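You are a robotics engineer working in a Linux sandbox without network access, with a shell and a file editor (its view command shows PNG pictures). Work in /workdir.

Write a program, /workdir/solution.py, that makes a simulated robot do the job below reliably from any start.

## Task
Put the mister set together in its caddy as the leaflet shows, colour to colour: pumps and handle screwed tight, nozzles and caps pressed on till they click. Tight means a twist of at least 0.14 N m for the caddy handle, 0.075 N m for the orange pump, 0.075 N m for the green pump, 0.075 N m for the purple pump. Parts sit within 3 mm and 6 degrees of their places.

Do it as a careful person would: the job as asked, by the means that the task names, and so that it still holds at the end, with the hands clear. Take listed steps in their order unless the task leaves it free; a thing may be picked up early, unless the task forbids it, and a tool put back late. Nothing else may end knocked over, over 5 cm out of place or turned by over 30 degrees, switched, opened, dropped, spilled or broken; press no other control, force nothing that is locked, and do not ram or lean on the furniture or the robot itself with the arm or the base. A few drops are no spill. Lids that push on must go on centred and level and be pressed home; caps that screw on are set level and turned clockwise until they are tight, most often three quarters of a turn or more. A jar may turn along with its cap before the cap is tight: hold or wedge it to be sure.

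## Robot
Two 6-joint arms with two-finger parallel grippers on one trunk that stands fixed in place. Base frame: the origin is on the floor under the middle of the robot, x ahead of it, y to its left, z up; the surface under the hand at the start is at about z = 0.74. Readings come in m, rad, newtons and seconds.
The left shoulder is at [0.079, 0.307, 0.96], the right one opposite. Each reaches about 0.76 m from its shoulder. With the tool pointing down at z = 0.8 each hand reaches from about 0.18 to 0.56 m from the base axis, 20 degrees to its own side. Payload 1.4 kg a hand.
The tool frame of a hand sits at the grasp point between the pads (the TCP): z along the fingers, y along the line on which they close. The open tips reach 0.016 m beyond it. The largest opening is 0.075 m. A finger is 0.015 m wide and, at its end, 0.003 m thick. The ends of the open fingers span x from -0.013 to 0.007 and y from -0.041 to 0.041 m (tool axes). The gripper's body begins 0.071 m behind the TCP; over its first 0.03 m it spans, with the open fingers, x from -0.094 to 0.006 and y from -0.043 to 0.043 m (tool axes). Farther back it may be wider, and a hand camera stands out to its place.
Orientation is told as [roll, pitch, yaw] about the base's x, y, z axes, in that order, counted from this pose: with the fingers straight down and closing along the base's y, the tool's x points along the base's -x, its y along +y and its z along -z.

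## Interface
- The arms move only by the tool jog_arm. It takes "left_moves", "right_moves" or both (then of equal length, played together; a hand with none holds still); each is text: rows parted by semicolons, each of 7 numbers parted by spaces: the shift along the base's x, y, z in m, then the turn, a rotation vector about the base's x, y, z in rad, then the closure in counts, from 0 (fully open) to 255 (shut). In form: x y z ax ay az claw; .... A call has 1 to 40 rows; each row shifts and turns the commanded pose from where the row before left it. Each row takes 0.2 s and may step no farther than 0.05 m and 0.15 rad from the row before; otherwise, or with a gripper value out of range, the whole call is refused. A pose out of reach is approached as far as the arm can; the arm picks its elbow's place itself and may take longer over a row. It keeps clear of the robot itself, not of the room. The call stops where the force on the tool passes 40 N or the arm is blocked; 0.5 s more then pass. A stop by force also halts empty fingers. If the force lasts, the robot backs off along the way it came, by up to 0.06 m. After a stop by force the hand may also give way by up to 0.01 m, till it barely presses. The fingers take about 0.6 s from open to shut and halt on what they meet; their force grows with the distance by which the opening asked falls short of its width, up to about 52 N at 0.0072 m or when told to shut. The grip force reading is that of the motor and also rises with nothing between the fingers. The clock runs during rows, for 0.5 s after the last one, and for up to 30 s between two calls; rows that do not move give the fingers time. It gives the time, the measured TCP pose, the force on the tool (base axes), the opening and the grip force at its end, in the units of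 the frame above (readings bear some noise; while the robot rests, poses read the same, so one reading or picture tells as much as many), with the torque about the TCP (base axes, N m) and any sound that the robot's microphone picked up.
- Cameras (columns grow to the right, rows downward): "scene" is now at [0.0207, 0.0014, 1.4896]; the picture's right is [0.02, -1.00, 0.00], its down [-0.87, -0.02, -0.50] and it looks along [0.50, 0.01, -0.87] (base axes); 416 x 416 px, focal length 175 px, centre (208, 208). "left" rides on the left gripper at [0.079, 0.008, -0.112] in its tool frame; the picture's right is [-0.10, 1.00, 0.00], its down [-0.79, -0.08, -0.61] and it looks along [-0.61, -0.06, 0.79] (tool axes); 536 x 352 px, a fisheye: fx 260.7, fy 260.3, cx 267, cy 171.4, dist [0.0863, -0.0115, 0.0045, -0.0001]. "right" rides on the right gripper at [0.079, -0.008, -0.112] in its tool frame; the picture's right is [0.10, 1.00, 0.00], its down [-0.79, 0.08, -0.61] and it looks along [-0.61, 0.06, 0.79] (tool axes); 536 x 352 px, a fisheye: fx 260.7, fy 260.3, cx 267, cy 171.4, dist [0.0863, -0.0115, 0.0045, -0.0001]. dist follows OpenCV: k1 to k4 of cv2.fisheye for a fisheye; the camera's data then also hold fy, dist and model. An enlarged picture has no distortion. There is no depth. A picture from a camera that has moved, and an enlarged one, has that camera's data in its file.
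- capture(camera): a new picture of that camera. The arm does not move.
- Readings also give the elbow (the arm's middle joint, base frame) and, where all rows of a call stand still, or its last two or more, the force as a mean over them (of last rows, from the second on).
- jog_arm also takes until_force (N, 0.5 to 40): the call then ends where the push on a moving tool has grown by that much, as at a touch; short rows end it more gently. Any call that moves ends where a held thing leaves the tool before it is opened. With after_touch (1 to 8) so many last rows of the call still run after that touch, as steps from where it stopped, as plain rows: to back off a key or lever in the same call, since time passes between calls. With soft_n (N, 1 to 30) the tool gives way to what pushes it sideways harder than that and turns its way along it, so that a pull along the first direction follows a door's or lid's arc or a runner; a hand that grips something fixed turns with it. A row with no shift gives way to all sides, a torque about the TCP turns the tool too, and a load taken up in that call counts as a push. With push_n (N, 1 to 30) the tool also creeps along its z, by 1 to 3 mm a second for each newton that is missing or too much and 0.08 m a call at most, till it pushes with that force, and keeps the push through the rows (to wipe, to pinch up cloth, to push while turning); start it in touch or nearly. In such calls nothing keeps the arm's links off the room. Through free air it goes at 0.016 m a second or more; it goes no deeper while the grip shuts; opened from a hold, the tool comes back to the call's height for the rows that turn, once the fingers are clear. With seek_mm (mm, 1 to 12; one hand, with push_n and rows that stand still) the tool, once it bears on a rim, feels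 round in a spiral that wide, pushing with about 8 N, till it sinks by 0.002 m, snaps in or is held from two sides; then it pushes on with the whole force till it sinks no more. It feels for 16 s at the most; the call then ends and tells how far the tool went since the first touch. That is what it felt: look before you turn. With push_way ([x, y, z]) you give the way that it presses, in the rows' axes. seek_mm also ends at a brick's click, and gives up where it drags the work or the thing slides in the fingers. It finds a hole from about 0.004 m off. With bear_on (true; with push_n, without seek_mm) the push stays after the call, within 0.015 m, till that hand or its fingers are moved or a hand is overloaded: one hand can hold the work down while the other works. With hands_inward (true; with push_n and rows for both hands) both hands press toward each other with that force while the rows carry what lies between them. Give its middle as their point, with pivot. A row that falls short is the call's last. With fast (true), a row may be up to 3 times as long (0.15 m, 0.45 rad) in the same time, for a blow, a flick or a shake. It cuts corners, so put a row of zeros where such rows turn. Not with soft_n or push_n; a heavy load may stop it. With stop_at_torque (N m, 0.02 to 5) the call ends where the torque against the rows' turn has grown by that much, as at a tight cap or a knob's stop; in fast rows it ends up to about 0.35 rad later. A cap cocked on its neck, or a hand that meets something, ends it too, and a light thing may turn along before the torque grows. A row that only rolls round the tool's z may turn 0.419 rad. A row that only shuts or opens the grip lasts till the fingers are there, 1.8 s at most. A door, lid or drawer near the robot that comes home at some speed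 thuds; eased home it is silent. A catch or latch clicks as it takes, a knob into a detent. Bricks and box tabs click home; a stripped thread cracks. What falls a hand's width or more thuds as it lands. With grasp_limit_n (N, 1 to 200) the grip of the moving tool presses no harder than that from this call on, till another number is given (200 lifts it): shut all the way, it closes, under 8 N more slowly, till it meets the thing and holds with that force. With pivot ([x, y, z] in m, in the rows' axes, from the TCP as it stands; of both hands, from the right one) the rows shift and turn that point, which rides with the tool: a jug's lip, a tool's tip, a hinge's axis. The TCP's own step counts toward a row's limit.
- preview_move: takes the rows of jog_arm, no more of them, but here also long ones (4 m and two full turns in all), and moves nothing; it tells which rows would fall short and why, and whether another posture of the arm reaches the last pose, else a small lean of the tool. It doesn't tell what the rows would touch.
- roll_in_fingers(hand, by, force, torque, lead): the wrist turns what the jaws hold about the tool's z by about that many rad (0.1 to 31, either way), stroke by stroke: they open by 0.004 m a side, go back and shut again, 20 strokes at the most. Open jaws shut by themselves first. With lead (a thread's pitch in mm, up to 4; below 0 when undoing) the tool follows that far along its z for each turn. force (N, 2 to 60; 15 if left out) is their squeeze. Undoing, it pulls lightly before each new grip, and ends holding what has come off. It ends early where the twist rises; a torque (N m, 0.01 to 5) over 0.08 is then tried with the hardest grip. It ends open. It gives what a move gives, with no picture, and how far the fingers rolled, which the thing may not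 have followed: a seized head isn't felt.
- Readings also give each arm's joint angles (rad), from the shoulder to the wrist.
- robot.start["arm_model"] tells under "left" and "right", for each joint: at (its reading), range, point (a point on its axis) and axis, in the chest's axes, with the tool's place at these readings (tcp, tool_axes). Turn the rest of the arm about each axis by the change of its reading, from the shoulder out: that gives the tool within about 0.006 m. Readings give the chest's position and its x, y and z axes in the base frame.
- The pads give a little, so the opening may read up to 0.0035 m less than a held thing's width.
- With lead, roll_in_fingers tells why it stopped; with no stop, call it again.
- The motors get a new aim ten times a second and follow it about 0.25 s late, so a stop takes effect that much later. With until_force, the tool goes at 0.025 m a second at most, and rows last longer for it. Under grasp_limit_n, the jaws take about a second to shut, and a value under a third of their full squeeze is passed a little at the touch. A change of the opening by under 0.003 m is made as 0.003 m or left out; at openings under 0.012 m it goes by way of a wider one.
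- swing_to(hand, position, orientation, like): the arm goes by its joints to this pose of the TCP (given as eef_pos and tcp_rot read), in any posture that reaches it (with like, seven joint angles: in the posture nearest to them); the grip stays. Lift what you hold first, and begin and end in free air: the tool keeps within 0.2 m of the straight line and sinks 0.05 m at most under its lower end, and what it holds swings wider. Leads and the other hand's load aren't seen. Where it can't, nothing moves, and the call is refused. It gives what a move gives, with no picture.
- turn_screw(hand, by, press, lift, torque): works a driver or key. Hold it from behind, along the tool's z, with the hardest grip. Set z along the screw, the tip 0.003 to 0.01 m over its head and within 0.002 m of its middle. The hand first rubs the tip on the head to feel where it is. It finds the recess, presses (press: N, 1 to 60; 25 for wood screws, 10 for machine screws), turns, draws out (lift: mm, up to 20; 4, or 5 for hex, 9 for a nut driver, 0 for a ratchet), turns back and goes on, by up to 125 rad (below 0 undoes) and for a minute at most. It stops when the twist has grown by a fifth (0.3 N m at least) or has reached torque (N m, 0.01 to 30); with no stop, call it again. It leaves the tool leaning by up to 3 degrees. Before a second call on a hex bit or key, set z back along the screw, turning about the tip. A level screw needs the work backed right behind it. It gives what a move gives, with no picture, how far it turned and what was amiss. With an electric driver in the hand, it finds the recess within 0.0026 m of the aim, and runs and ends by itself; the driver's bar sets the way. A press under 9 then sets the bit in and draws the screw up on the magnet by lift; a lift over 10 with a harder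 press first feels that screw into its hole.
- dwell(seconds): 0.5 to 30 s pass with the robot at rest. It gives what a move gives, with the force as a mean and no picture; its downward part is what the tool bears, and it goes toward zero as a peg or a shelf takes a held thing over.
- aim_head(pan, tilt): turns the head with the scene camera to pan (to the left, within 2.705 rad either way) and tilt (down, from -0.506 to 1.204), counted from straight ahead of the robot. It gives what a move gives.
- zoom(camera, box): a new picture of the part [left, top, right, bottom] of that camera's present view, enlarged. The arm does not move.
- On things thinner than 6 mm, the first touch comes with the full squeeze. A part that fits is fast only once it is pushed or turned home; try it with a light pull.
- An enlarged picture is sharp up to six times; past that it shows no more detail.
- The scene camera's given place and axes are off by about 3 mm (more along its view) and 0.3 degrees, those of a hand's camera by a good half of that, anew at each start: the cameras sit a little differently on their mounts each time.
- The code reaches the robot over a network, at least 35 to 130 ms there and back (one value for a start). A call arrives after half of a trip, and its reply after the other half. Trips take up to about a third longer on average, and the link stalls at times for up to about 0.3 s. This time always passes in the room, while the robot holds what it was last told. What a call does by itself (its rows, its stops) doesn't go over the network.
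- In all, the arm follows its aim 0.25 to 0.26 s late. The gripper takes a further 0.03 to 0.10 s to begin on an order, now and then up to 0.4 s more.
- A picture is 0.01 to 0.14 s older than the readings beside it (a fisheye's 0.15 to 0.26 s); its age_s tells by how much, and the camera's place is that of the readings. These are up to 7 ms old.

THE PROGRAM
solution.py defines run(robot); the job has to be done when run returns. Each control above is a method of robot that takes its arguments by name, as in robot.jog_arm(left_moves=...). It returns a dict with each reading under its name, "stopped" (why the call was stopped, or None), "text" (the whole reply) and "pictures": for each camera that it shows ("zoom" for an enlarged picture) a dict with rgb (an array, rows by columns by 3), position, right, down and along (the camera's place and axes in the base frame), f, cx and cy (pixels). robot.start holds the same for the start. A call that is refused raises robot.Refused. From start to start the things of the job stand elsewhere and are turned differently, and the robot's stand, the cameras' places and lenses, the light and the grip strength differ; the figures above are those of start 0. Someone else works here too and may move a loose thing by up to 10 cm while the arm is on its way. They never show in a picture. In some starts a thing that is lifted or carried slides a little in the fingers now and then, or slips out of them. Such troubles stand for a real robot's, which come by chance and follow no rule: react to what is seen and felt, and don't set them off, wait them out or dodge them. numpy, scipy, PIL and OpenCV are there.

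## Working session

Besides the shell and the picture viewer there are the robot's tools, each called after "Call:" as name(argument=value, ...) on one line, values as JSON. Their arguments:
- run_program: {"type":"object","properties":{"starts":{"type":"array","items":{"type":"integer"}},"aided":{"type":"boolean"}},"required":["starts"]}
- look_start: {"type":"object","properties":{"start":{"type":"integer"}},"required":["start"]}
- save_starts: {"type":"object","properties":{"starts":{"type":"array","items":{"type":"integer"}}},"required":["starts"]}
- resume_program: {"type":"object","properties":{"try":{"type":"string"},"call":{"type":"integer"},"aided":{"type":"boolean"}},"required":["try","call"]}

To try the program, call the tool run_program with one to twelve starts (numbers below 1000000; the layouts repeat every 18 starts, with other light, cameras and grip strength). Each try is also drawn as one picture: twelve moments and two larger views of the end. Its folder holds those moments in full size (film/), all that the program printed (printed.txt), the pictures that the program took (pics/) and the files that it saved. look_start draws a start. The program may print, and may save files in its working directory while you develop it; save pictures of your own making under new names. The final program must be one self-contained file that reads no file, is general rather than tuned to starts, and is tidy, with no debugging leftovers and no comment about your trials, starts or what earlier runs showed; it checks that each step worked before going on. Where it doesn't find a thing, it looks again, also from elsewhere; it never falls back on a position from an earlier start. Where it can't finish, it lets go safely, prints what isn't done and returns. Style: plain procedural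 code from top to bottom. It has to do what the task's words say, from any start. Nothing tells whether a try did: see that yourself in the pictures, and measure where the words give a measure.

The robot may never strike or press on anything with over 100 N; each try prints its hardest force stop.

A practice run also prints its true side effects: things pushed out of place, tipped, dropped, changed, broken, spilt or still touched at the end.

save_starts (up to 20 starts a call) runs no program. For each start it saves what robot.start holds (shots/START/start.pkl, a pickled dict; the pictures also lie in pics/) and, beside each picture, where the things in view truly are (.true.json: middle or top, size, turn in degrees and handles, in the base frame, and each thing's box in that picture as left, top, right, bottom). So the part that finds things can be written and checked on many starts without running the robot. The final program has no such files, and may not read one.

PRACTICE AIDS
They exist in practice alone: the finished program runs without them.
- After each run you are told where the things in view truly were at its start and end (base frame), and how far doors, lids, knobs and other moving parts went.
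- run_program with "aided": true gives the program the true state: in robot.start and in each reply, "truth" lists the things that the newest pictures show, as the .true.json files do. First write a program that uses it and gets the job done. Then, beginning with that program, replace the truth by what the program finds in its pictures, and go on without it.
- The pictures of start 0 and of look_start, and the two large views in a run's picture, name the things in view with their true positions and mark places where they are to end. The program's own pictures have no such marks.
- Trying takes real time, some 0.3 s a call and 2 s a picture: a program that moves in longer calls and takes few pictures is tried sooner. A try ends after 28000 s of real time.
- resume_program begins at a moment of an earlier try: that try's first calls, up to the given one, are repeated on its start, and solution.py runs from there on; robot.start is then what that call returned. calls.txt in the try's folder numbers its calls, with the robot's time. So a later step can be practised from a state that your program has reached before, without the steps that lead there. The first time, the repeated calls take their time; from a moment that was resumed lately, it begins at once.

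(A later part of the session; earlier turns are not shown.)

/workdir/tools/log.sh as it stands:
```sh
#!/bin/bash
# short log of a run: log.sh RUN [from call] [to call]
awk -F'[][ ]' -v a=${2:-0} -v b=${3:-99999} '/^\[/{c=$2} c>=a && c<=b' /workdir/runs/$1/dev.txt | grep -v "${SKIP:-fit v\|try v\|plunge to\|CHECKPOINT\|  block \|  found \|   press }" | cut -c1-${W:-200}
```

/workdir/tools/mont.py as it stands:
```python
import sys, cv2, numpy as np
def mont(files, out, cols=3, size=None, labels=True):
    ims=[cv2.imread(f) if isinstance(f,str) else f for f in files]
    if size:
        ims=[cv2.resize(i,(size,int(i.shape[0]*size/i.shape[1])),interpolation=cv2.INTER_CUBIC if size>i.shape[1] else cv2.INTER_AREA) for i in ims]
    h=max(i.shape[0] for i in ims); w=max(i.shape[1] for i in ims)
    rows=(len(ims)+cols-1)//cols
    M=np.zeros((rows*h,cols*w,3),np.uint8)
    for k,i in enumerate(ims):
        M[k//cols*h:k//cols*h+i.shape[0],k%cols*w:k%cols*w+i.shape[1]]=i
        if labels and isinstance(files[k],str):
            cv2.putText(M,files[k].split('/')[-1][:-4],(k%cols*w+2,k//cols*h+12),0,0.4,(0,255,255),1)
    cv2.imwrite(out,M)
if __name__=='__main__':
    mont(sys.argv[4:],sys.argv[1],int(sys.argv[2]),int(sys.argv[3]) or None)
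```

```bash
cd /workdir && grep "DONE" runs/0[45]*/dev.txt | grep "nozzle\| cap" | awk '{ if ($0 !~ /\]\), 0, /) print }' | cut -c1-200 | head -50; echo; grep "DONE" runs/05[0-3]*/dev.txt | grep -c nozzle; cat src/devhook.py
```

```text
runs/042_start54/dev.txt:[712 1261s] DONE orange nozzle (array([36., 41., 93.]), 1, [0.486, -0.008, 0.76], -175.0) cpu 71
runs/042_start70/dev.txt:[828 1451s] DONE orange nozzle (array([-37.,  42.,  93.]), 1, [0.532, 0.127, 0.76], -94.0) cpu 75
runs/043_start62/dev.txt:[674 1259s] DONE purple nozzle (array([ 39., -39.,  92.]), 1, [0.525, 0.025, 0.76], -90.0) cpu 65
runs/043_start77/dev.txt:[846 1481s] DONE purple nozzle (array([-55.,  -9.,  93.]), 2, [0.508, -0.101, 0.76], 144.0) cpu 74
runs/044_start80/dev.txt:[779 1480s] DONE green nozzle (array([39., 38., 93.]), 1, [0.497, 0.013, 0.76], -92.0) cpu 106
runs/044_start80/dev.txt:[816 1538s] DONE purple nozzle (array([ 38., -40.,  93.]), 1, [0.497, 0.013, 0.76], -92.0) cpu 108
runs/044_start82/dev.txt:[741 1338s] DONE purple nozzle (array([44., 32., 93.]), 1, [0.365, 0.088, 0.76], -10.0) cpu 87
runs/044_start85/dev.txt:[791 1504s] DONE orange nozzle (array([28., 49., 93.]), 1, [0.421, 0.117, 0.76], -164.0) cpu 73
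runs/044_start87/dev.txt:[711 1251s] DONE purple nozzle (array([28., 47., 93.]), 1, [0.544, -0.009, 0.76], 14.0) cpu 90
runs/044_start87/dev.txt:[747 1298s] DONE orange nozzle (array([-29., -48.,  93.]), 1, [0.544, -0.009, 0.76], 14.0) cpu 92
runs/045_start92/dev.txt:[709 1301s] DONE green nozzle (array([-4., 55., 93.]), 1, [0.412, 0.24, 0.76], -42.0) cpu 72
runs/045_start92/dev.txt:[744 1349s] DONE orange nozzle (array([-56.,  -3.,  93.]), 1, [0.412, 0.24, 0.76], -42.0) cpu 75
runs/045_start95/dev.txt:[749 1322s] DONE purple nozzle (array([-55.,  -8.,  92.]), 1, [0.507, -0.102, 0.76], 144.0) cpu 82
runs/045_start97/dev.txt:[764 1404s] DONE green nozzle (array([-45.,  32.,  93.]), 1, [0.538, 0.056, 0.76], 9.0) cpu 116
runs/046_start106/dev.txt:[869 1559s] DONE purple nozzle (array([ 36., -42.,  93.]), 1, [0.532, 0.127, 0.76], -95.0) cpu 164
runs/046_start120/dev.txt:[1002 1970s] DONE orange nozzle (array([-40.,  37.,  92.]), 1, [0.465, 0.11, 0.76], -88.0) cpu 205
runs/049_start135/dev.txt:[930 1691s] DONE green nozzle (array([45., 32., 93.]), 1, [0.479, 0.083, 0.76], -100.0) cpu 242
runs/049_start135/dev.txt:[1265 2439s] DONE purple nozzle (array([ 32., -46.,  93.]), 1, [0.479, 0.083, 0.76], -100.0) cpu 504
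runs/049_start138/dev.txt:[1082 1984s] DONE orange nozzle (array([-40.,  38.,  93.]), 1, [0.465, 0.11, 0.76], -88.0) cpu 206
runs/050_start146/dev.txt:[706 1303s] DONE green nozzle (array([-4., 55., 92.]), 1, [0.412, 0.24, 0.76], -41.0) cpu 77
runs/050_start146/dev.txt:[744 1355s] DONE orange nozzle (array([-56.,  -3.,  93.]), 1, [0.412, 0.24, 0.76], -41.0) cpu 79
runs/050_start148/dev.txt:[711 1305s] DONE orange nozzle (array([-51.,  22.,  93.]), 2, [0.526, -0.06, 0.76], -67.0) cpu 71
runs/050_start149/dev.txt:[665 1178s] DONE orange nozzle (array([54.,  9., 92.]), 1, [0.508, -0.101, 0.76], 144.0) cpu 72
runs/050_start151/dev.txt:[844 1466s] DONE green nozzle (array([-45.,  33.,  92.]), 1, [0.538, 0.056, 0.76], 9.0) cpu 84
runs/050_start154/dev.txt:[706 1265s] DONE purple nozzle (array([45., 32., 93.]), 5, [0.365, 0.088, 0.76], -10.0) cpu 93
runs/050_start154/dev.txt:[744 1316s] DONE green nozzle (array([-32.,  45.,  92.]), 1, [0.365, 0.088, 0.76], -10.0) cpu 95
runs/050_start155/dev.txt:[853 1596s] DONE purple nozzle (array([-38.,  40.,  92.]), 1, [0.462, 0.229, 0.76], 88.0) cpu 123
runs/052_start170/dev.txt:[679 1235s] DONE purple nozzle (array([ 39., -38.,  92.]), 1, [0.525, 0.025, 0.76], -90.0) cpu 74
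runs/052_start174/dev.txt:[784 1440s] DONE orange nozzle (array([-41.,  37.,  93.]), 1, [0.465, 0.11, 0.76], -88.0) cpu 84
runs/052_start175/dev.txt:[668 1220s] DONE orange nozzle (array([27., 49., 92.]), 1, [0.421, 0.117, 0.76], -164.0) cpu 74
runs/052_start179/dev.txt:[658 1275s] DONE orange nozzle (array([26., 48., 92.]), 1, [0.34, 0.116, 0.76], -165.0) cpu 91
runs/052_start179/dev.txt:[740 1404s] DONE purple nozzle (array([-28., -48.,  93.]), 1, [0.34, 0.116, 0.76], -165.0) cpu 95
runs/053_start177/dev.txt:[662 1209s] DONE purple nozzle (array([29., 48., 92.]), 1, [0.543, -0.009, 0.76], 14.0) cpu 85
runs/053_start180/dev.txt:[683 1287s] DONE green nozzle (array([ 42., -35.,  92.]), 1, [0.486, -0.008, 0.76], -175.0) cpu 91
runs/053_start180/dev.txt:[757 1404s] DONE purple nozzle (array([-35., -43.,  93.]), 2, [0.486, -0.008, 0.76], -175.0) cpu 95
runs/053_start181/dev.txt:[718 1312s] DONE orange nozzle (array([-16., -52.,  93.]), 1, [0.504, -0.033, 0.76], 28.0) cpu 71
runs/053_start182/dev.txt:[767 1418s] DONE orange nozzle (array([-55.,  -3.,  93.]), 1, [0.412, 0.24, 0.76], -41.0) cpu 73
runs/053_start185/dev.txt:[632 1150s] DONE orange nozzle (array([54.,  9., 93.]), 1, [0.508, -0.101, 0.76], 144.0) cpu 62
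runs/053_start185/dev.txt:[711 1260s] DONE purple nozzle (array([-54.,  -9.,  92.]), 1, [0.508, -0.101, 0.76], 144.0) cpu 68
runs/053_start187/dev.txt:[815 1437s] DONE purple nozzle (array([32., 45., 94.]), 10, [0.537, 0.056, 0.76], 9.0) cpu 76
runs/053_start188/dev.txt:[706 1275s] DONE green nozzle (array([39., 39., 92.]), 1, [0.525, 0.025, 0.76], -90.0) cpu 69
runs/053_start188/dev.txt:[748 1334s] DONE purple nozzle (array([ 38., -39.,  93.]), 1, [0.525, 0.025, 0.76], -90.0) cpu 72
runs/053_start188/dev.txt:[784 1379s] DONE orange nozzle (array([-39.,  39.,  92.]), 1, [0.525, 0.025, 0.76], -90.0) cpu 74
runs/053_start189/dev.txt:[617 1123s] DONE green nozzle (array([46., 32., 93.]), 2, [0.479, 0.083, 0.76], -100.0) cpu 59

95

# ================= dev hooks (never in the final file)
import pickle as _pickle, time as _time, os as _os, traceback as _tb
np.set_printoptions(linewidth=200, suppress=True, precision=2)
_DEV = dict(calls=0, views=0, fits=0, log=open('dev.txt', 'w', buffering=1), reuse=None)
def say(*a):
    print('[%d %.0fs]' % (_DEV['calls'], world.get('reading', {}).get('t', 0)), *a, file=_DEV['log'])
class _Counting:
    def __init__(s, robot): s.r = robot; s.start = robot.start; s.Refused = robot.Refused
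    def __getattr__(s, name):
        def call(**k):
            _DEV['calls'] += 1
            r = getattr(s.r, name)(**k)
            extra = [l for l in r.get('text', '').split('\n') if l and not l.startswith(('left_', 'right_', 'chest', 'head', 't:', 'taken', 'truth', 'stops so far')) and 'joints allow' not in l and 'times; it has' not in l]
            if extra: say('  ROBOT', name, extra)
            if 'truth' in r: _DEV.setdefault('truth', {}).update({t['name']: t for t in r['truth']})
            return r
        return call
_look0, _fit0, _overview0, _find_part0, _find_block0 = look, fit, overview, find_part, find_block
def _keep(view):
    _DEV['views'] += 1; view['n'] = _DEV['views']
    _os.makedirs('v', exist_ok=True)
    _pickle.dump(dict(view={k: v for k, v in view.items() if k not in ('shades', 'smooth', 'blurred', 'tints', 'draw')}, arms=arms, things=things, table=world['table'], truth=_DEV.get('truth', {}),
                      world={k: v for k, v in world.items() if k not in ('robot', 'lens', 'reading', 'sightings', 'ways', 'trouble')}), open('v/%03d.pkl' % view['n'], 'wb'))
    cv2.imwrite('v/%03d.jpg' % view['n'], view['rgb'][..., ::-1])
    return view
def look(camera, point, radius): return _keep(_look0(camera, point, radius))
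def overview(): return _keep(_overview0())
def _draw(view, pieces, pose, share, others):
    im = view.setdefault('draw', np.clip(view['rgb'][..., ::-1] * 1.15, 0, 255).astype(np.uint8))
    P, T = visible_lines(view, pieces, pose, others)
    if len(P):
        for u in project(view, apply(pose, P)): cv2.circle(im, (int(round(u[0])), int(round(u[1]))), 1, (0, 255, 255) if share > .6 else (0, 0, 255), -1)
    cv2.imwrite('v/%03d.jpg' % view['n'], im)
    return len(P)
def fit(view, pieces, pose, frame, spread, reach, others=(), *more):
    out = _fit0(view, pieces, pose, frame, spread, reach, others, *more)
    if not _DEV.get('quiet'):
        n = _draw(view, pieces, out[0], out[1], others)
        d = six_of(inverse(frame) @ out[0] @ inverse(pose) @ frame)
        say('  fit v%d' % view['n'], view['camera'][0], '+'.join(p[0] for p in pieces), '%.2f n%d' % (out[1], n), (d[:3] * 1000).round(1), np.degrees(d[3:]).round(1))
    return out
def find_part(view, name, poses):
    _DEV['quiet'] = True; out = _find_part0(view, name, poses); _DEV['quiet'] = False
    if out[0] > .55: _draw(view, [(PARTS[name][0], np.eye(4))], out[1], out[0], others_than(name))
    if out[0] > .3: say('   try v%d' % view['n'], name, '%.2f' % out[0])
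    return out
def find_block(view, kind, spots, yaws):
    _DEV['quiet'] = True; out = _find_block0(view, kind, spots, yaws); _DEV['quiet'] = False
    return out
def checkpoint(name):
    _pickle.dump(dict(world={k: v for k, v in world.items() if k not in ('robot', 'trouble')}, arms=arms, things=things, calls=_DEV['calls'], views=_DEV['views'], truth=_DEV.get('truth', {})), open('cp_%s.pkl' % name, 'wb'))
    say('CHECKPOINT', name, 'call', _DEV['calls'])
def restore(robot, path):
    d = _pickle.load(open('/workdir/runs/' + path, 'rb'))
    for store, key in ((world, 'world'), (arms, 'arms'), (things, 'things')): store.clear(); store.update(d[key])
    world['robot'] = robot; _DEV['calls'] = d['calls']; _DEV['views'] = d['views']; _DEV['truth'] = d['truth']
def run(robot):
    t0 = _time.process_time()
    try:
        experiment(_Counting(robot))
    except Exception:
        say(_tb.format_exc()); print(_tb.format_exc()[-600:])
    say('END cpu %.0f' % (_time.process_time() - t0))
    checkpoint('end')
def twist_of(reading, hand, axis):
    lever = np.array(reading[hand + '_eef_pos']) - axis
    return (np.array(reading[hand + '_moment']) + np.cross(lever, reading[hand + '_ft_force']))[2]
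```

```bash
cd /workdir && SKIP="fit v\|try v\|CHECKPOINT\|  block \|  found " W=220 tools/log.sh 053_start187 755 830
```

```text
[755 1360s]    reach miss [-2.15  1.74 -2.32]
[756 1362s]    reach miss [-0.41 -0.44  0.34]
[760 1367s]  put: cost 2.1 seat [-0. -0.  1.]
[764 1371s]   attempt green nozzle 0 correction 0.0 0.0
[765 1374s]    plunge to 20.7 miss [-2.21 -0.97  0.  ] trim [0. 0. 0.]
[766 1377s]    plunge to 13.7 miss [ 0.73 -0.12 -1.  ] trim [ 2.21  0.97 -0.  ]
[768 1379s]    plunge to 12.1 miss [-1.3   1.34  0.47] trim [1.63 1.07 0.8 ]
[769 1382s]    plunge to 12.1 miss [ 0.2   0.65 -0.68] trim [2.29 0.4  0.56]
[770 1384s]    plunge to 12.1 miss [1.23 0.02 0.14] trim [2.19 0.07 0.9 ]
[771 1386s]    plunge to 12.1 miss [-0.3   0.91 -1.6 ] trim [1.57 0.06 0.83]
[772 1389s]    plunge to 12.1 miss [0.54 0.34 0.99] trim [ 1.72 -0.39  1.63]
[773 1391s]    plunge to 6.0 miss [ 1.67 -0.17  2.63] trim [ 1.45 -0.57  1.14]
[776 1394s]    seen height 7.5 beyond -0.0 across 0.0 dep 23
[777 1395s]    press 3 [-0.4, 0.5, 7.2] height 5.0
[778 1396s]    press 6 [-0.7, 1.6, 9.5] height 3.4
[779 1397s]    press 9 [-0.5, -0.5, 11.9] height 1.6
[780 1397s]    seen height 6.0 beyond -3.3 across 0.1 dep 23
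[781 1399s]    press 12 [1.4, -0.5, 14.4] height 0.1
[782 1400s]    press 15 [1.9, -0.5, 16.3] height -2.0
[783 1401s]    press 18 [-0.1, 0.5, 19.1] height -4.9
[784 1401s]   ROBOT jog_arm ['heard: snap']
[784 1402s]    press 21 [1.6, -1.0, 20.7] height -9.9
[790 1408s]   inspect green nozzle off [-0.   -0.18 -0.02] tilt 2.1 share 0.74
[790 1408s] DONE green nozzle (array([-45.,  33.,  92.]), 0, [0.537, 0.056, 0.76], 9.0) cpu 75
[790 1408s]  plan purple nozzle left lean -30 span 14 roll 0.00 open 34 grasp 0.8 total 2.4
[794 1413s]   inspect purple nozzle off [-0.06  0.09  7.13] tilt 2.2 share 0.88
[795 1415s]    reach miss [ 1.95  2.77 -3.24]
[796 1416s]    reach miss [ 0.81 -0.64  3.27]
[799 1420s]    seen height 7.2 beyond -0.6 across -0.1 dep 29
[800 1421s]    press 3 [2.6, -0.4, 3.8] height 6.7
[801 1422s]    press 6 [-0.4, 0.9, 5.1] height 4.5
[802 1423s]    press 9 [-3.0, 1.1, 7.6] height 2.9
[803 1423s]    seen height 6.2 beyond -2.3 across -0.1 dep 30
[804 1425s]    press 12 [1.2, 0.0, 11.9] height 0.9
[805 1426s]    press 15 [1.7, 0.2, 14.5] height -1.0
[806 1427s]    press 18 [2.0, -1.1, 16.8] height -3.1
[807 1428s]    press 21 [2.5, 0.0, 18.7] height -5.7
[808 1429s]    press 24 [0.5, 0.2, 23.0] height -7.3
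[809 1431s]    press 27 [2.0, -0.1, 23.6] height -14.0
[810 1431s]   ROBOT jog_arm ['heard: snap']
[815 1437s]   inspect purple nozzle off [-0.    0.03  1.32] tilt 2.1 share 0.88
[815 1437s] DONE purple nozzle (array([32., 45., 94.]), 10, [0.537, 0.056, 0.76], 9.0) cpu 76
[824 1443s]  plan purple cap left lean -40 span 27 roll 0.00 open 47 grasp 1.4 total 3.6
[829 1453s]    reach miss [ 3.89 -1.17  3.21]
[830 1454s]    reach miss [-1.01 -0.2   0.66]
```

```bash
cd /workdir && cat exp/log.py exp/full.py; ls runs/053_start187 | head -30; SKIP="fit v\|try v\|CHECKPOINT\|  block \|  found " W=220 tools/log.sh 053_start187 700 755
```

```text
def true_of(n): return _DEV.get('truth', {}).get({'funnel': 'refill funnel', 'handle': 'caddy handle', 'caddy': 'bamboo caddy'}.get(n, n))
_put_in0 = put_in
def put_in(name):
    if is_set(name): return
    checkpoint('%s_%d' % (name.replace(' ', '_'), _DEV['calls']))
    _put_in0(name)
    t, c = true_of(name), true_of('caddy')
    say('DONE', name, t and c and ((np.array(t['centre']) - c['centre']) * 1000, t['tilt'], c['centre'], c['yaw']), 'cpu %.0f' % _time.process_time())
_recover0 = recover
def recover():
    _DEV['troubles'] = _DEV.get('troubles', 0) + 1
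    if _DEV['troubles'] > _DEV.get('max troubles', 8): raise RuntimeError('too many troubles')
    _recover0()
_get_ready0 = get_ready
def get_ready():
    _get_ready0(); checkpoint('ready')
def experiment(robot):
    _DEV['max troubles'] = 8
    _final_run(robot)
calls.txt
cp_end.pkl
cp_funnel_86.pkl
cp_green_bottle_206.pkl
cp_green_cap_901.pkl
cp_green_nozzle_749.pkl
cp_green_pump_522.pkl
cp_handle_1104.pkl
cp_handle_948.pkl
cp_orange_bottle_179.pkl
cp_orange_cap_863.pkl
cp_orange_nozzle_714.pkl
cp_orange_pump_380.pkl
cp_purple_bottle_154.pkl
cp_purple_cap_824.pkl
cp_purple_nozzle_669.pkl
cp_purple_nozzle_790.pkl
cp_purple_pump_239.pkl
cp_ready.pkl
dev.txt
film
film.png
pics
printed.txt
solution.py
v
[714 1295s]  plan orange nozzle right lean -30 span 14 roll 0.00 open 34 grasp 0.8 total 2.8
[719 1304s]    reach miss [-2.04 -0.87 -1.18]
[720 1306s]    reach miss [ 0.45 -0.18  0.37]
[724 1310s]  put: cost 2.3 seat [-0.01  0.02  1.  ]
[728 1315s]   attempt orange nozzle 0 correction 0.0 0.0
[729 1318s]    plunge to 20.7 miss [-1.67  1.71 -0.99] trim [0. 0. 0.]
[730 1321s]    plunge to 13.7 miss [-0.05  0.83  0.83] trim [ 1.67 -1.71  0.99]
[732 1323s]    plunge to 12.1 miss [-1.25 -1.08 -3.26] trim [ 1.71 -2.38  0.33]
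[733 1326s]    plunge to 12.1 miss [-0.5  -0.22 -1.65] trim [ 2.34 -1.83  1.96]
[734 1329s]    plunge to 6.0 miss [-0.07 -0.34  3.08] trim [ 2.59 -1.72  2.78]
[737 1331s]    seen height 7.8 beyond 0.4 across 0.2 dep 31
[738 1332s]    press 3 [-2.0, -1.1, 5.9] height 4.9
[739 1333s]    press 6 [0.7, 0.0, 7.3] height 3.9
[740 1334s]    press 9 [-0.2, 0.5, 9.5] height 2.1
[741 1334s]    seen height 5.4 beyond -3.8 across 0.1 dep 31
[742 1336s]    press 12 [0.0, 0.4, 13.0] height 0.6
[743 1336s]   ROBOT jog_arm ['heard: snap']
[743 1337s]    press 15 [-0.6, -0.7, 15.2] height -4.8
[749 1342s]   inspect orange nozzle off [-0.02 -0.08  0.6 ] tilt 0.4 share 0.86
[749 1342s] DONE orange nozzle (array([-32., -45.,  92.]), 0, [0.537, 0.056, 0.76], 9.0) cpu 73
[749 1342s]  plan green nozzle left lean -40 span 14 roll 0.00 open 34 grasp 1.4 total 3.5
[755 1360s]    reach miss [-2.15  1.74 -2.32]
```

```bash
cd /workdir && grep -n "fit v13[0-9]" runs/053_start187/dev.txt | cut -c1-160; SKIP="fit v\|try v\|CHECKPOINT\|  block \|  found " W=220 tools/log.sh 050_start154 672 707
```

```text
623:[767 1377s]   fit v130 l nozzle 1.00 n28 [-0. -0. -0.] [ 0.1 -0.1  0. ]
624:[767 1377s]   fit v130 l bottle+pump 0.93 n149 [ 0.6 -1.  -0.2] [ 0.2  0.4 -0. ]
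631:[776 1394s]   fit v131 l nozzle 1.00 n31 [-0.1  0.   0. ] [-0.1 -0.1  0. ]
632:[776 1394s]   fit v131 l bottle+pump 0.87 n212 [ 1.9 -2.4  0.8] [1.3 1.8 0. ]
637:[780 1397s]   fit v132 l nozzle 1.00 n32 [-0.  0.  0.] [ 0.1 -0.1  0. ]
638:[780 1397s]   fit v132 l bottle+pump 0.89 n202 [ 4.5 -3.7 -3.2] [1.3 1.3 0. ]
645:[790 1408s]   fit v133 l bottle+pump 0.90 n143 [ 0.1 -1.1  0.4] [ 0.2  0.4 -0. ]
646:[790 1408s]   fit v133 l nozzle 0.74 n65 [-0.  -0.2 -0. ] [-0.1  1.8  0. ]
647:[790 1408s]   fit v133 l nozzle 0.49 n66 [ 0.2 -0.1 -3.8] [0.3 0.  0. ]
652:[794 1413s]   fit v134 l bottle+pump 0.94 n156 [-0.3 -1.1  0.3] [0.2 0.3 0. ]
653:[794 1413s]   fit v134 l nozzle 0.88 n67 [-0.1  0.1  3.4] [-0.6  1.9 -0. ]
657:[799 1420s]   fit v135 l nozzle 0.97 n35 [-0.   0.1  0.6] [ 0.2 -2.7  0. ]
658:[799 1420s]   fit v135 l bottle+pump 0.96 n210 [ 0.9 -0.1  1.4] [-0.1  0.5 -0. ]
663:[803 1423s]   fit v136 l nozzle 0.97 n39 [-0.1 -0.1 -0. ] [ 0.4 -2.2  0. ]
664:[803 1423s]   fit v136 l bottle+pump 0.96 n208 [ 2.7 -1.  -2. ] [0.4 0.2 0. ]
673:[815 1437s]   fit v137 l bottle+pump 0.93 n155 [-0.6  0.1  0.9] [0.2 0.2 0. ]
674:[815 1437s]   fit v137 l nozzle 0.88 n66 [-0.   0.   1.3] [-0.7  1.8  0. ]
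675:[815 1437s]   fit v137 l nozzle 0.65 n66 [ 0.2 -0.2 -4.7] [-1.4  1.3  0. ]
678:[824 1443s]   fit v138 s caddy 1.00 n98 [1.5 0.7 0. ] [-0.  -0.   0.1]
680:[824 1443s]   fit v138 s rack 0.95 n121 [-0.  0.  0.] [ 0.  0. -0.]
682:[824 1443s]   fit v138 s leaflet 0.93 n98 [-0.   0.1  0. ] [-0. -0. -0.]
684:[824 1443s]   fit v138 s cap 1.00 n28 [-0.1 -0.1 -0.1] [0. 0. 0.]
685:[824 1443s]   fit v138 s cap 0.96 n28 [-0.1 -0.2 -0.1] [-0.  0.  0.]
686:[824 1443s]   fit v138 s cap 1.00 n29 [-0.  -0.1 -0.1] [-0.  0.  0.]
687:[824 1443s]   fit v138 s handle 0.98 n48 [ 0.2 -0.2 -0.1] [0. 0. 0.]
690:[828 1451s]   fit v139 l cap 0.92 n126 [-0.1  0.6 -0.3] [-0.1  0.   0. ]
[672 1217s]    reach miss [ 1.08 -1.1  -0.51]
[673 1219s]    reach miss [-0.17  0.04 -0.1 ]
[677 1224s]  put: cost 2.1 seat [-0. -0.  1.]
[681 1230s]   attempt purple nozzle 0 correction 0.0 0.0
[682 1232s]    plunge to 20.7 miss [ 0.11 -1.1   1.27] trim [0. 0. 0.]
[683 1235s]    plunge to 13.7 miss [ 0.98  0.19 -0.17] trim [-0.11  1.1  -1.27]
[685 1237s]    plunge to 12.1 miss [ 1.16  1.07 -2.94] trim [-0.9   0.95 -1.13]
[686 1240s]    plunge to 12.1 miss [-0.72 -1.15 -3.54] trim [-1.48  0.41  0.34]
[687 1242s]    plunge to 12.1 miss [-0.61 -0.86 -1.9 ] trim [-1.12  0.99  2.11]
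[688 1244s]    plunge to 12.1 miss [-0.89 -0.74 -0.47] trim [-0.81  1.42  3.06]
[689 1247s]    plunge to 12.1 miss [0.3  0.83 3.9 ] trim [-0.37  1.79  3.29]
[690 1249s]    plunge to 6.0 miss [-0.27 -0.22  2.88] trim [-0.52  1.37  1.35]
[693 1252s]    seen height 7.1 beyond -0.7 across -0.2 dep 29
[694 1253s]    press 3 [-3.1, -3.9, 5.5] height 5.7
[695 1254s]    press 6 [-0.1, -0.7, 9.6] height 4.9
[696 1256s]    press 9 [-3.2, -1.8, 11.5] height 3.5
[697 1256s]    seen height 5.6 beyond -3.5 across -0.2 dep 29
[698 1257s]    press 12 [0.7, 1.5, 16.6] height 1.5
[699 1258s]    press 15 [-0.2, -0.8, 17.2] height 0.4
[700 1258s]   ROBOT jog_arm ['heard: snap']
[700 1259s]    press 18 [-0.6, 0.2, 18.5] height -5.1
[706 1265s]   inspect purple nozzle off [-0.1   0.05  0.69] tilt 1.6 share 0.90
[706 1265s] DONE purple nozzle (array([45., 32., 93.]), 5, [0.365, 0.088, 0.76], -10.0) cpu 93
[706 1265s]  plan green nozzle right lean -30 span 14 roll 0.00 open 34 grasp 0.8 total 2.0
```

```bash
cd /workdir && SKIP="try v\|CHECKPOINT\|  block \|  found " W=220 tools/log.sh 053_start187 669 713; python3 tools/mont.py tmp/m.jpg 4 420 runs/053_start187/v/1{22,23,34,35,36,37}.jpg runs/053_start187/v/13{3,1}.jpg
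```

```text
[669 1238s]   fit v107 s caddy 1.00 n99 [-1.  0.  0.] [-0.   0.   0.1]
[669 1238s]   fit v107 s rack 0.96 n121 [-0.  -0.1  0. ] [0. 0. 0.]
[669 1238s]   fit v107 s leaflet 0.92 n98 [ 0.  -0.2 -0. ] [-0.  0.  0.]
[669 1238s]   fit v107 s nozzle 1.00 n27 [-0. -0. -0.] [0. 0. 0.]
[669 1238s]   fit v107 s nozzle 1.00 n26 [ 0.1  0.  -0. ] [-0.  0.  0.]
[669 1238s]   fit v107 s nozzle 1.00 n28 [-0. -0. -0.] [-0.  0. -0.]
[669 1238s]   fit v107 s cap 1.00 n28 [-0.2 -0.1 -0.1] [0. 0. 0.]
[669 1238s]   fit v107 s cap 0.96 n28 [-0.1 -0.2 -0.1] [-0.  0.  0.]
[669 1238s]   fit v107 s cap 1.00 n29 [-0.  -0.1 -0.1] [-0.  0.  0.]
[669 1238s]   fit v107 s handle 0.98 n48 [ 0.2 -0.2 -0.1] [0. 0. 0.]
[669 1238s]  plan purple nozzle left lean -30 span 14 roll 0.00 open 34 grasp 0.8 total 2.1
[673 1250s]   fit v108 l nozzle 0.94 n82 [ 0.3 -1.8 -0.1] [-0. -0. -0.]
[674 1251s]    reach miss [-0.13  2.06 -1.14]
[675 1252s]    reach miss [-0.78  1.82 -0.78]
[679 1257s]   fit v109 l nozzle 1.00 n67 [0.  0.1 0.7] [-0.2 -0.3  0. ]
[679 1257s]  put: cost 1.4 seat [ 0. -0.  1.]
[682 1262s]   fit v110 l caddy 1.00 n88 [-0.6 -0.   0.1] [ 0.  0. -0.]
[683 1262s]   fit v111 l nozzle 1.00 n22 [ 0. -0.  0.] [ 0. -0.  0.]
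[683 1262s]   fit v111 l bottle+pump 0.93 n122 [ 0.7 -1.  -0.1] [0.2 0.2 0. ]
[683 1262s]   attempt purple nozzle 0 correction 0.0 0.0
[684 1265s]    plunge to 20.7 miss [-1.5  -1.09  0.26] trim [0. 0. 0.]
[685 1268s]    plunge to 13.7 miss [-0.5  -1.18 -0.57] trim [ 1.5   1.09 -0.26]
[686 1268s]   fit v112 l nozzle 0.93 n28 [0.  0.1 0. ] [-0.1 -0.  -0. ]
[686 1268s]   fit v112 l bottle+pump 0.96 n158 [ 1.3 -1.1 -0.7] [0.3 0.4 0. ]
[687 1270s]    plunge to 12.1 miss [ 0.36 -0.07 -0.28] trim [1.9  2.04 0.2 ]
[688 1273s]    plunge to 6.0 miss [ 2.67 -0.58  3.16] trim [1.72 2.07 0.34]
[691 1275s]   fit v113 l nozzle 0.96 n28 [-0. -0.  0.] [-0.1 -0.   0. ]
[691 1275s]   fit v113 l bottle+pump 0.93 n208 [-4.9  3.1  1.5] [-0.8 -2.2 -0. ]
[691 1275s]    seen height 6.7 beyond -1.6 across 0.4 dep 26
[692 1277s]    press 3 [1.6, -1.2, 8.5] height 7.2
[693 1278s]    press 6 [-0.7, -0.3, 11.4] height 5.8
[694 1279s]    press 9 [-2.9, 1.2, 12.2] height 4.0
[695 1279s]   fit v114 l nozzle 0.97 n31 [-0. -0. -0.] [-0.1 -0.   0. ]
[695 1279s]   fit v114 l bottle+pump 0.96 n206 [ 2.5  0.2 -3.7] [ 0.2 -0.1  0. ]
[695 1279s]    seen height 6.3 beyond -2.2 across 0.4 dep 30
[697 1280s]   fit v115 l nozzle 1.00 n28 [0.  0.  0.1] [-0. -0.  0.]
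[697 1280s]   fit v115 l bottle+pump 0.94 n207 [-0.6  1.   0.1] [ 0.1 -0.2 -0. ]
[697 1280s]    seen height 6.3 beyond -2.3 across 0.4 dep 29
[699 1282s]   fit v116 l nozzle 1.00 n26 [-0. -0.  0.] [-0. -0.  0.]
[699 1282s]   fit v116 l bottle+pump 0.45 n220 [ 1.7 -0.7  4.8] [ 1.4  2.3 -0. ]
[699 1282s] TROUBLE the seat of the purple nozzle does not show ['attempt', 'put_in', 'put_in', 'set_on_seat', 'enter', 'press_on', 'comes_free', 'seen_on_seat']
```

View /workdir/tmp/m.jpg

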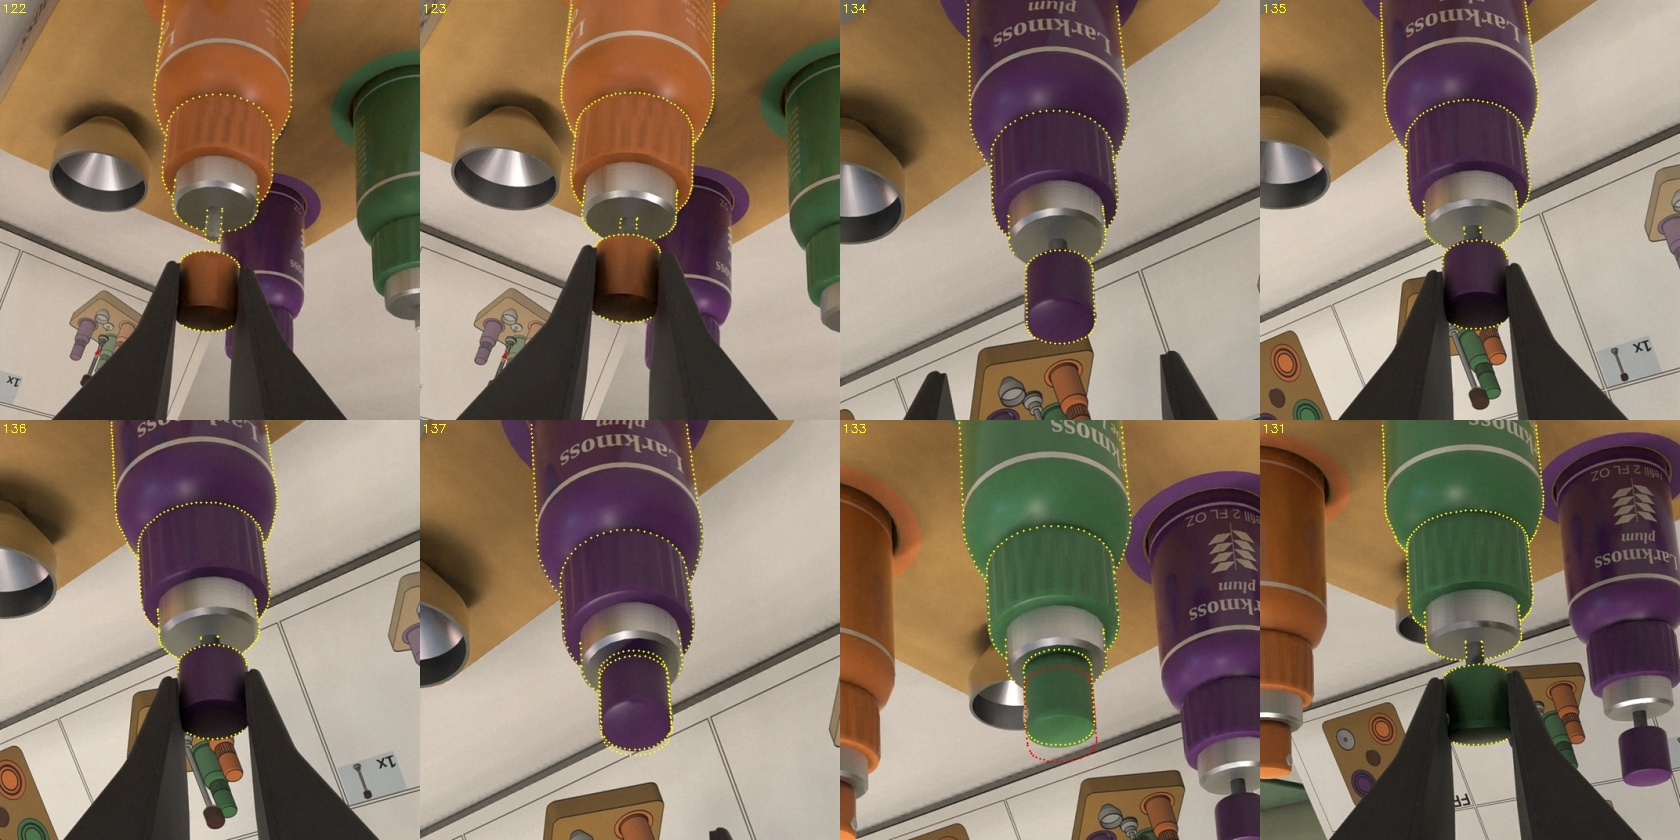

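```bash
cd /workdir && cat tools/lib.py | head -60; cat src/p4_vision.py
```

```text
"""offline access to the program's functions:  from lib import *"""
import glob, pickle, sys, json
exec(compile(''.join(open(f).read() for f in sorted(glob.glob('/workdir/src/p[0-9]*.py'))), 'prog', 'exec'))
np.set_printoptions(linewidth=200, suppress=True, precision=2)
def load_view(path):
    d = pickle.load(open(path if path.startswith('/') else '/workdir/runs/' + path, 'rb'))
    arms.clear(); arms.update(d['arms']); things.clear(); things.update(d['things']); world['table'] = d['table']; world.update(d.get('world', {}))
    return with_shades(d['view'])
def say(*a): VERB and print(*a)
VERB=[]
def load_cp(path):
    d = pickle.load(open('/workdir/runs/' + path, 'rb'))
    for store, key in ((world, 'world'), (arms, 'arms'), (things, 'things')): store.clear(); store.update(d[key])
    return d
def top_view(title='', S=700, extra=()):
    im = np.full((int(.75*S), int(1.0*S), 3), 255, np.uint8)
    px = lambda p: np.c_[(.5 - p[:, 1]) * S, (.9 - p[:, 0]) * S].astype(np.int32)
    col = dict(orange=(0,120,255), green=(0,160,0), purple=(160,0,140), steel=(120,120,120), brown=(20,50,90))
    for n, t in things.items():
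        if t['boxes'] is not None:
            for m, h in t['boxes']: cv2.polylines(im, [cv2.convexHull(px(apply(t['pose'], m + CORNERS * h)))], True, (0, 0, 255) if 'clutter' in n else (60, 120, 160), 1)
        else:
            pr = SHAPES[t['kind']]['profile']
            for (z0, r0), (z1, r1) in zip(pr, pr[1:]):
                cv2.fillConvexPoly(im, cv2.convexHull(px(apply(t['pose'], np.vstack([ring(UP*z0, r0, 1)[0], ring(UP*z1, r1, 1)[0]])))), col[t['colour']])
    for h in HANDS:
        c = px(arms[h]['point'][:1])[0]
        for r in (.46, .6, .7): cv2.circle(im, tuple(int(v) for v in c), int(r * S), (200, 200, 200), 1)
    cv2.putText(im, title, (5, 18), 0, .6, (0, 0, 0), 1)
    return im
_load_cp0 = load_cp
def _upgrade():
    for arm in arms.values():
        upper, fore = np.diff(arm['square'][1][1:4], axis=0)
        arm['straight'] = SQUARE[2] - angle_between(upper * [1, 0, 1], fore * [1, 0, 1])
def load_cp(path):
    d = _load_cp0(path); _upgrade(); return d
_load_view0 = load_view
def load_view(path):
    v = _load_view0(path); _upgrade(); return v

_with_shades0 = with_shades
def with_shades(view):
    world.setdefault('whites', {}); world.setdefault('fallen', set()); world.setdefault('top', np.float32([[.2,-.6],[.9,-.6],[.9,.7],[.2,.7]]))
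    return _with_shades0(view)
_load_cp1 = load_cp
def load_cp(path):
    d = _load_cp1(path); world.setdefault('whites', {}); world.setdefault('fallen', set()); world.setdefault('top', np.float32([[.2,-.6],[.9,-.6],[.9,.7],[.2,.7]])); return d
_upgrade0 = _upgrade
def _upgrade():
    _upgrade0()
    for arm in arms.values(): arm.setdefault('barred', []); arm.setdefault('goal', np.eye(4))
_upgrade1 = _upgrade
def _upgrade():
    _upgrade1(); world.setdefault('searched', {n: [] for n in PARTS})
# ---------------------------------------------------------------- pictures and fitting shapes to them

SIGHT_STEPS = np.r_[np.arange(1.2, 30, 1.2), np.arange(30, 180, 3.0), np.arange(180, 400, 10.0)] * MM


def camera_pose(picture):
    pose = shift(picture['position'])
    pose[:3, :3] = Rotation.from_matrix(np.array([picture['right'], picture['down'], picture['along']]).T).as_matrix()
    return pose


def camera_now(camera):
    if camera == 'scene':
        return world['scene fix'] @ camera_pose(world['lens']['scene'])
    return tool_now(camera) @ arms[camera]['mount'] @ nudge(arms[camera]['errors'][18:24])


def project(view, points):
    local = apply(view['to camera'], points)
    return local[..., :2] / np.maximum(local[..., 2:], 1e-3) * view['f'] + view['centre']


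def rays(view, pixels):
    pixels = (np.asarray(pixels, float) - view['centre']) / view['f']
    return np.concatenate([pixels, np.ones_like(pixels[..., :1])], -1) @ view['to camera'][:3, :3]


def on_level(view, pixels, height):
    """Where the rays through pixels meet a level plane."""
    ray = rays(view, pixels)
    return view['eye'] + ray * ((height - view['eye'][2]) / np.minimum(ray[..., 2:], -1e-3))


def in_picture(view, pixels, border=3):
    return (pixels > border).all(-1) & (pixels < np.array(view['rgb'].shape[1::-1]) - 1 - border).all(-1)


def with_shades(view):
    """Add a smoothed picture, its logarithmic hue and brightness, whose steps count alike in light and shade, and its white.

    The brightest quarter is taken for the white of the table, unless it is unlike that of the camera's first picture.
    """
    view['smooth'] = cv2.GaussianBlur(view['rgb'].astype(np.float32), (0, 0), 0.9)
    shades = np.log(view['smooth'] + 12)
    grey = shades.mean(2, keepdims=True)
    view['shades'], view['blurred'] = np.dstack([2.5 * (shades - grey), grey]), {}
    some = view['smooth'][::4, ::4].reshape(-1, 3)
    white = np.log(np.median(some[some.sum(1) >= np.percentile(some.sum(1), 75)], axis=0) + 4)
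    first = world['whites'].setdefault(view['camera'], white)
    view['white'] = white if np.ptp(white - first) < 0.05 and np.mean(white - first) > -0.25 else first
    return view


def look(camera, point, radius):
    """An enlarged picture of the ball of this radius round a point."""
    lens = world['lens'][camera]
    local = apply(inverse(camera_now(camera)), point)
    off_axis = angle_between(local, UP)
    if camera == 'scene':
        bend, half = np.tan(min(off_axis, 1.2)), radius / max(local[2], 0.1) * lens['f']
    else:
        bend = off_axis * (1 + sum(k * off_axis ** (2 * i + 2) for i, k in enumerate(lens['dist'])))
        half = np.arctan(radius / length(local)) * lens['f']
    size = np.array(lens['rgb'].shape[1::-1])
    half = np.clip(half, 30, size[1] / 2)
    middle = np.clip(unit(local[:2]) * bend * lens['f'] + [lens['cx'], lens['cy']], half, size - half)
    box = [int(v) for v in np.r_[middle - half, middle + half]]
    picture = world['robot'].zoom(camera=camera, box=box)['pictures']['zoom']
    pose = camera_now(camera)
    return with_shades({'camera': camera, 'rgb': picture['rgb'], 'f': picture['f'], 'eye': pose[:3, 3],
                        'centre': np.array([picture['cx'], picture['cy']]) - 0.5, 'to camera': inverse(pose)})


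def hidden(view, points, solids, margin):
    """Which points lie behind one of the solids or behind the camera's own fingers."""
    ways = unit(view['eye'] - points)
    out = np.zeros(len(points), bool)
    for solid in solids:
        near = ~out & (length(np.cross(middle_of(solid) - points, ways)) < solid['extent'] + margin)
        if near.any():
            out[near] = (distance_to(solid, points[near, None] + ways[near, None] * SIGHT_STEPS[:, None]) < margin).any(1)
    if view['camera'] != 'scene':
        to_tool = inverse(tool_now(view['camera']))
        out |= behind_fingers(apply(to_tool, view['eye']), apply(to_tool, points), arms[view['camera']]['width'])
    return out


def visible_lines(view, pieces, pose, others):
    """The lines that a rigid group of pieces (kind, pose in the group) shows at a pose, in the group's frame."""
    own = [new_thing(kind, pose @ inner) for kind, inner in pieces]
    spacing = min(6 * length(pose[:3, 3] - view['eye']) / view['f'], own[0]['extent'] / 4)
    points, tangents = [], []
    for kind, inner in pieces:
        local, tangent = outline(kind, apply(inverse(pose @ inner), view['eye']), spacing)
        points.append(apply(inner, local))
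        tangents.append(tangent @ inner[:3, :3].T)
    points, tangents = np.vstack(points), np.vstack(tangents)
    placed = apply(pose, points)
    keep = in_picture(view, project(view, placed))
    keep[keep] = ~hidden(view, placed[keep], own, -0.15 * MM)
    keep[keep] = ~hidden(view, placed[keep], others, max(1.0 * MM, spacing / 3))
    return points[keep], tangents[keep]


def pixels_and_normals(view, pose, points, tangents):
    pixels = project(view, apply(pose, points))
    along = unit(project(view, apply(pose, points + 1e-4 * tangents)) - pixels)
    return pixels, np.c_[along[:, 1], -along[:, 0]]


def sample(image, pixels):
    pixels = pixels.astype(np.float32)
    return cv2.remap(image, pixels[..., 0], pixels[..., 1], cv2.INTER_LINEAR, borderMode=cv2.BORDER_REPLICATE)


def find_edges(view, pixels, normals, reach):
    """For each pixel, how far along its normal the clearest edge lies, and whether there is one."""
    offsets = np.arange(-reach - 1.5, reach + 1.6, 0.5)
    colours = sample(view['smooth'], pixels[:, None] + offsets[:, None] * normals[:, None])
    steps = (colours[:, 4:] - colours[:, :-4]) / (colours.mean(1, keepdims=True) + 12)
    grey = steps.mean(2, keepdims=True)
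    change = np.hypot(2.5 * length(steps - grey), grey[..., 0])
    before, middle, after, offsets = change[:, :-2], change[:, 1:-1], change[:, 2:], offsets[3:-3]
    peaks = middle * (middle >= before) * (middle >= after)
    pick = np.arange(len(pixels)), np.argmax(peaks * np.exp(-0.5 * (offsets / reach) ** 2), 1)
    bend = np.minimum(before[pick] - 2 * middle[pick] + after[pick], -1e-9)
    return offsets[pick[1]] + 0.25 * np.clip((before[pick] - after[pick]) / bend, -1, 1), peaks[pick] > 0.05


def best_slide(view, pixels, normals, reach):
    """The shift in the picture, within reach, that lays lines on the most edges."""
    step = max(1, round(reach / 12))
    if step not in view['blurred']:
        view['blurred'][step] = cv2.GaussianBlur(view['shades'], (0, 0), step)
    shades = view['blurred'][step]
    slides = np.array([s for s in itertools.product(np.arange(-reach, reach + step, step), repeat=2) if np.hypot(*s) <= reach])
    thin = max(1, len(pixels) // 80)
    spots, across = pixels[::thin] + slides[:, None], normals[::thin] * 1.5 * step
    change = length(sample(shades, spots + across) - sample(shades, spots - across))
    score = np.tanh(change / 0.3).mean(1) * (1 - 0.15 * (length(slides) / reach) ** 2)
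    return slides[np.argmax(score)]


def fit(view, pieces, pose, frame, spread, reach, others=(), blur=0.25 * MM):
    """Fit a group of pieces to a picture's edges, starting within reach of a pose.

    The group may shift along and turn about the axes of frame, by about spread. It may also seem larger or smaller
    than it is, by about blur. Gives the pose, the share of its lines that lie on edges, and the covariance of the six
    changes.
    """
    spread = np.asarray(spread, float)
    to_frame = inverse(frame) @ pose
    points, tangents = visible_lines(view, pieces, pose, others)
    if len(points) < 15:
        return pose, 0.0, np.diag(spread ** 2)
    scale = view['f'] / length(pose[:3, 3] - view['eye'])
    slide = best_slide(view, *pixels_and_normals(view, pose, points, tangents), max(3.0, reach * scale))
    change = np.zeros(7)
    for search in (None, 12, 9, 7, 5, 4, 3, 2.5, 2.5):
        now = frame @ nudge(change[:6] * spread) @ to_frame
        if search in (12, 7, 3):
            points, tangents = visible_lines(view, pieces, now, others)
            if len(points) < 15:
                return pose, 0.0, np.diag(spread ** 2)
        pixels, normals = pixels_and_normals(view, now, points, tangents)
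        swell = ((pixels - pixels.mean(0)) * normals).sum(1)
        swell *= blur * scale * (pieces[0][0] in SHAPES) / (np.sqrt(np.mean(swell ** 2)) + 1)
        pixels = pixels + change[6] * swell[:, None] * normals
        found, good = (normals @ slide, np.ones(len(points), bool)) if search is None else find_edges(view, pixels, normals, search)
        edges = pixels + found[:, None] * normals
        for _ in range(3):
            trials = [frame @ nudge((change[:6] + 1e-3 * e) * spread) @ to_frame for e in np.vstack([np.zeros(6), np.eye(6)])]
            gaps = np.array([((project(view, apply(trial, points)) - edges) * normals).sum(1) + change[6] * swell for trial in trials])
            slope = np.c_[(gaps[1:] - gaps[0]).T / 1e-3, swell * (abs(change[6]) < 2.5)]
            weight = good / (1 + (gaps[0] / (0.35 * (search or 100))) ** 2) * min(1.0, 60 / len(points))
            information = slope.T @ (slope * weight[:, None]) + np.eye(7)
            change = change - np.linalg.solve(information, slope.T @ (weight * gaps[0]) + change * ([1] * 6 + [abs(change[6]) < 2.5]))
            change[6] = np.clip(change[6], -2.5, 2.5)
    on_edge = good & (np.abs(gaps[0]) < 1.5)
    washed_out = (length(points[:, :2]) < PALE.get(pieces[0][0], 0)) & (sample(view['smooth'], pixels[None])[0].mean(1) > 240)
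    share = float(on_edge.sum() / np.where(washed_out & ~on_edge, 0.15, 1).sum())
    return frame @ nudge(change[:6] * spread) @ to_frame, share, inverse(information)[:6, :6] * np.outer(spread, spread)


def fit_widely(view, pieces, pose, frame, spread, reach, others=(), starts=14):
    """Fit from starts that are scattered about a pose, till one fit is plainly right."""
    best = fit(view, pieces, pose, frame, spread, reach, others)
    for six in np.random.default_rng(0).uniform(-1.2, 1.2, (starts - 1, 6)) * spread:
        if best[1] > 0.87:
            break
        other = fit(view, pieces, frame @ nudge(six) @ inverse(frame) @ pose, frame, spread, reach, others)
        best = other if other[1] > best[1] + 0.06 else best
    return best
```

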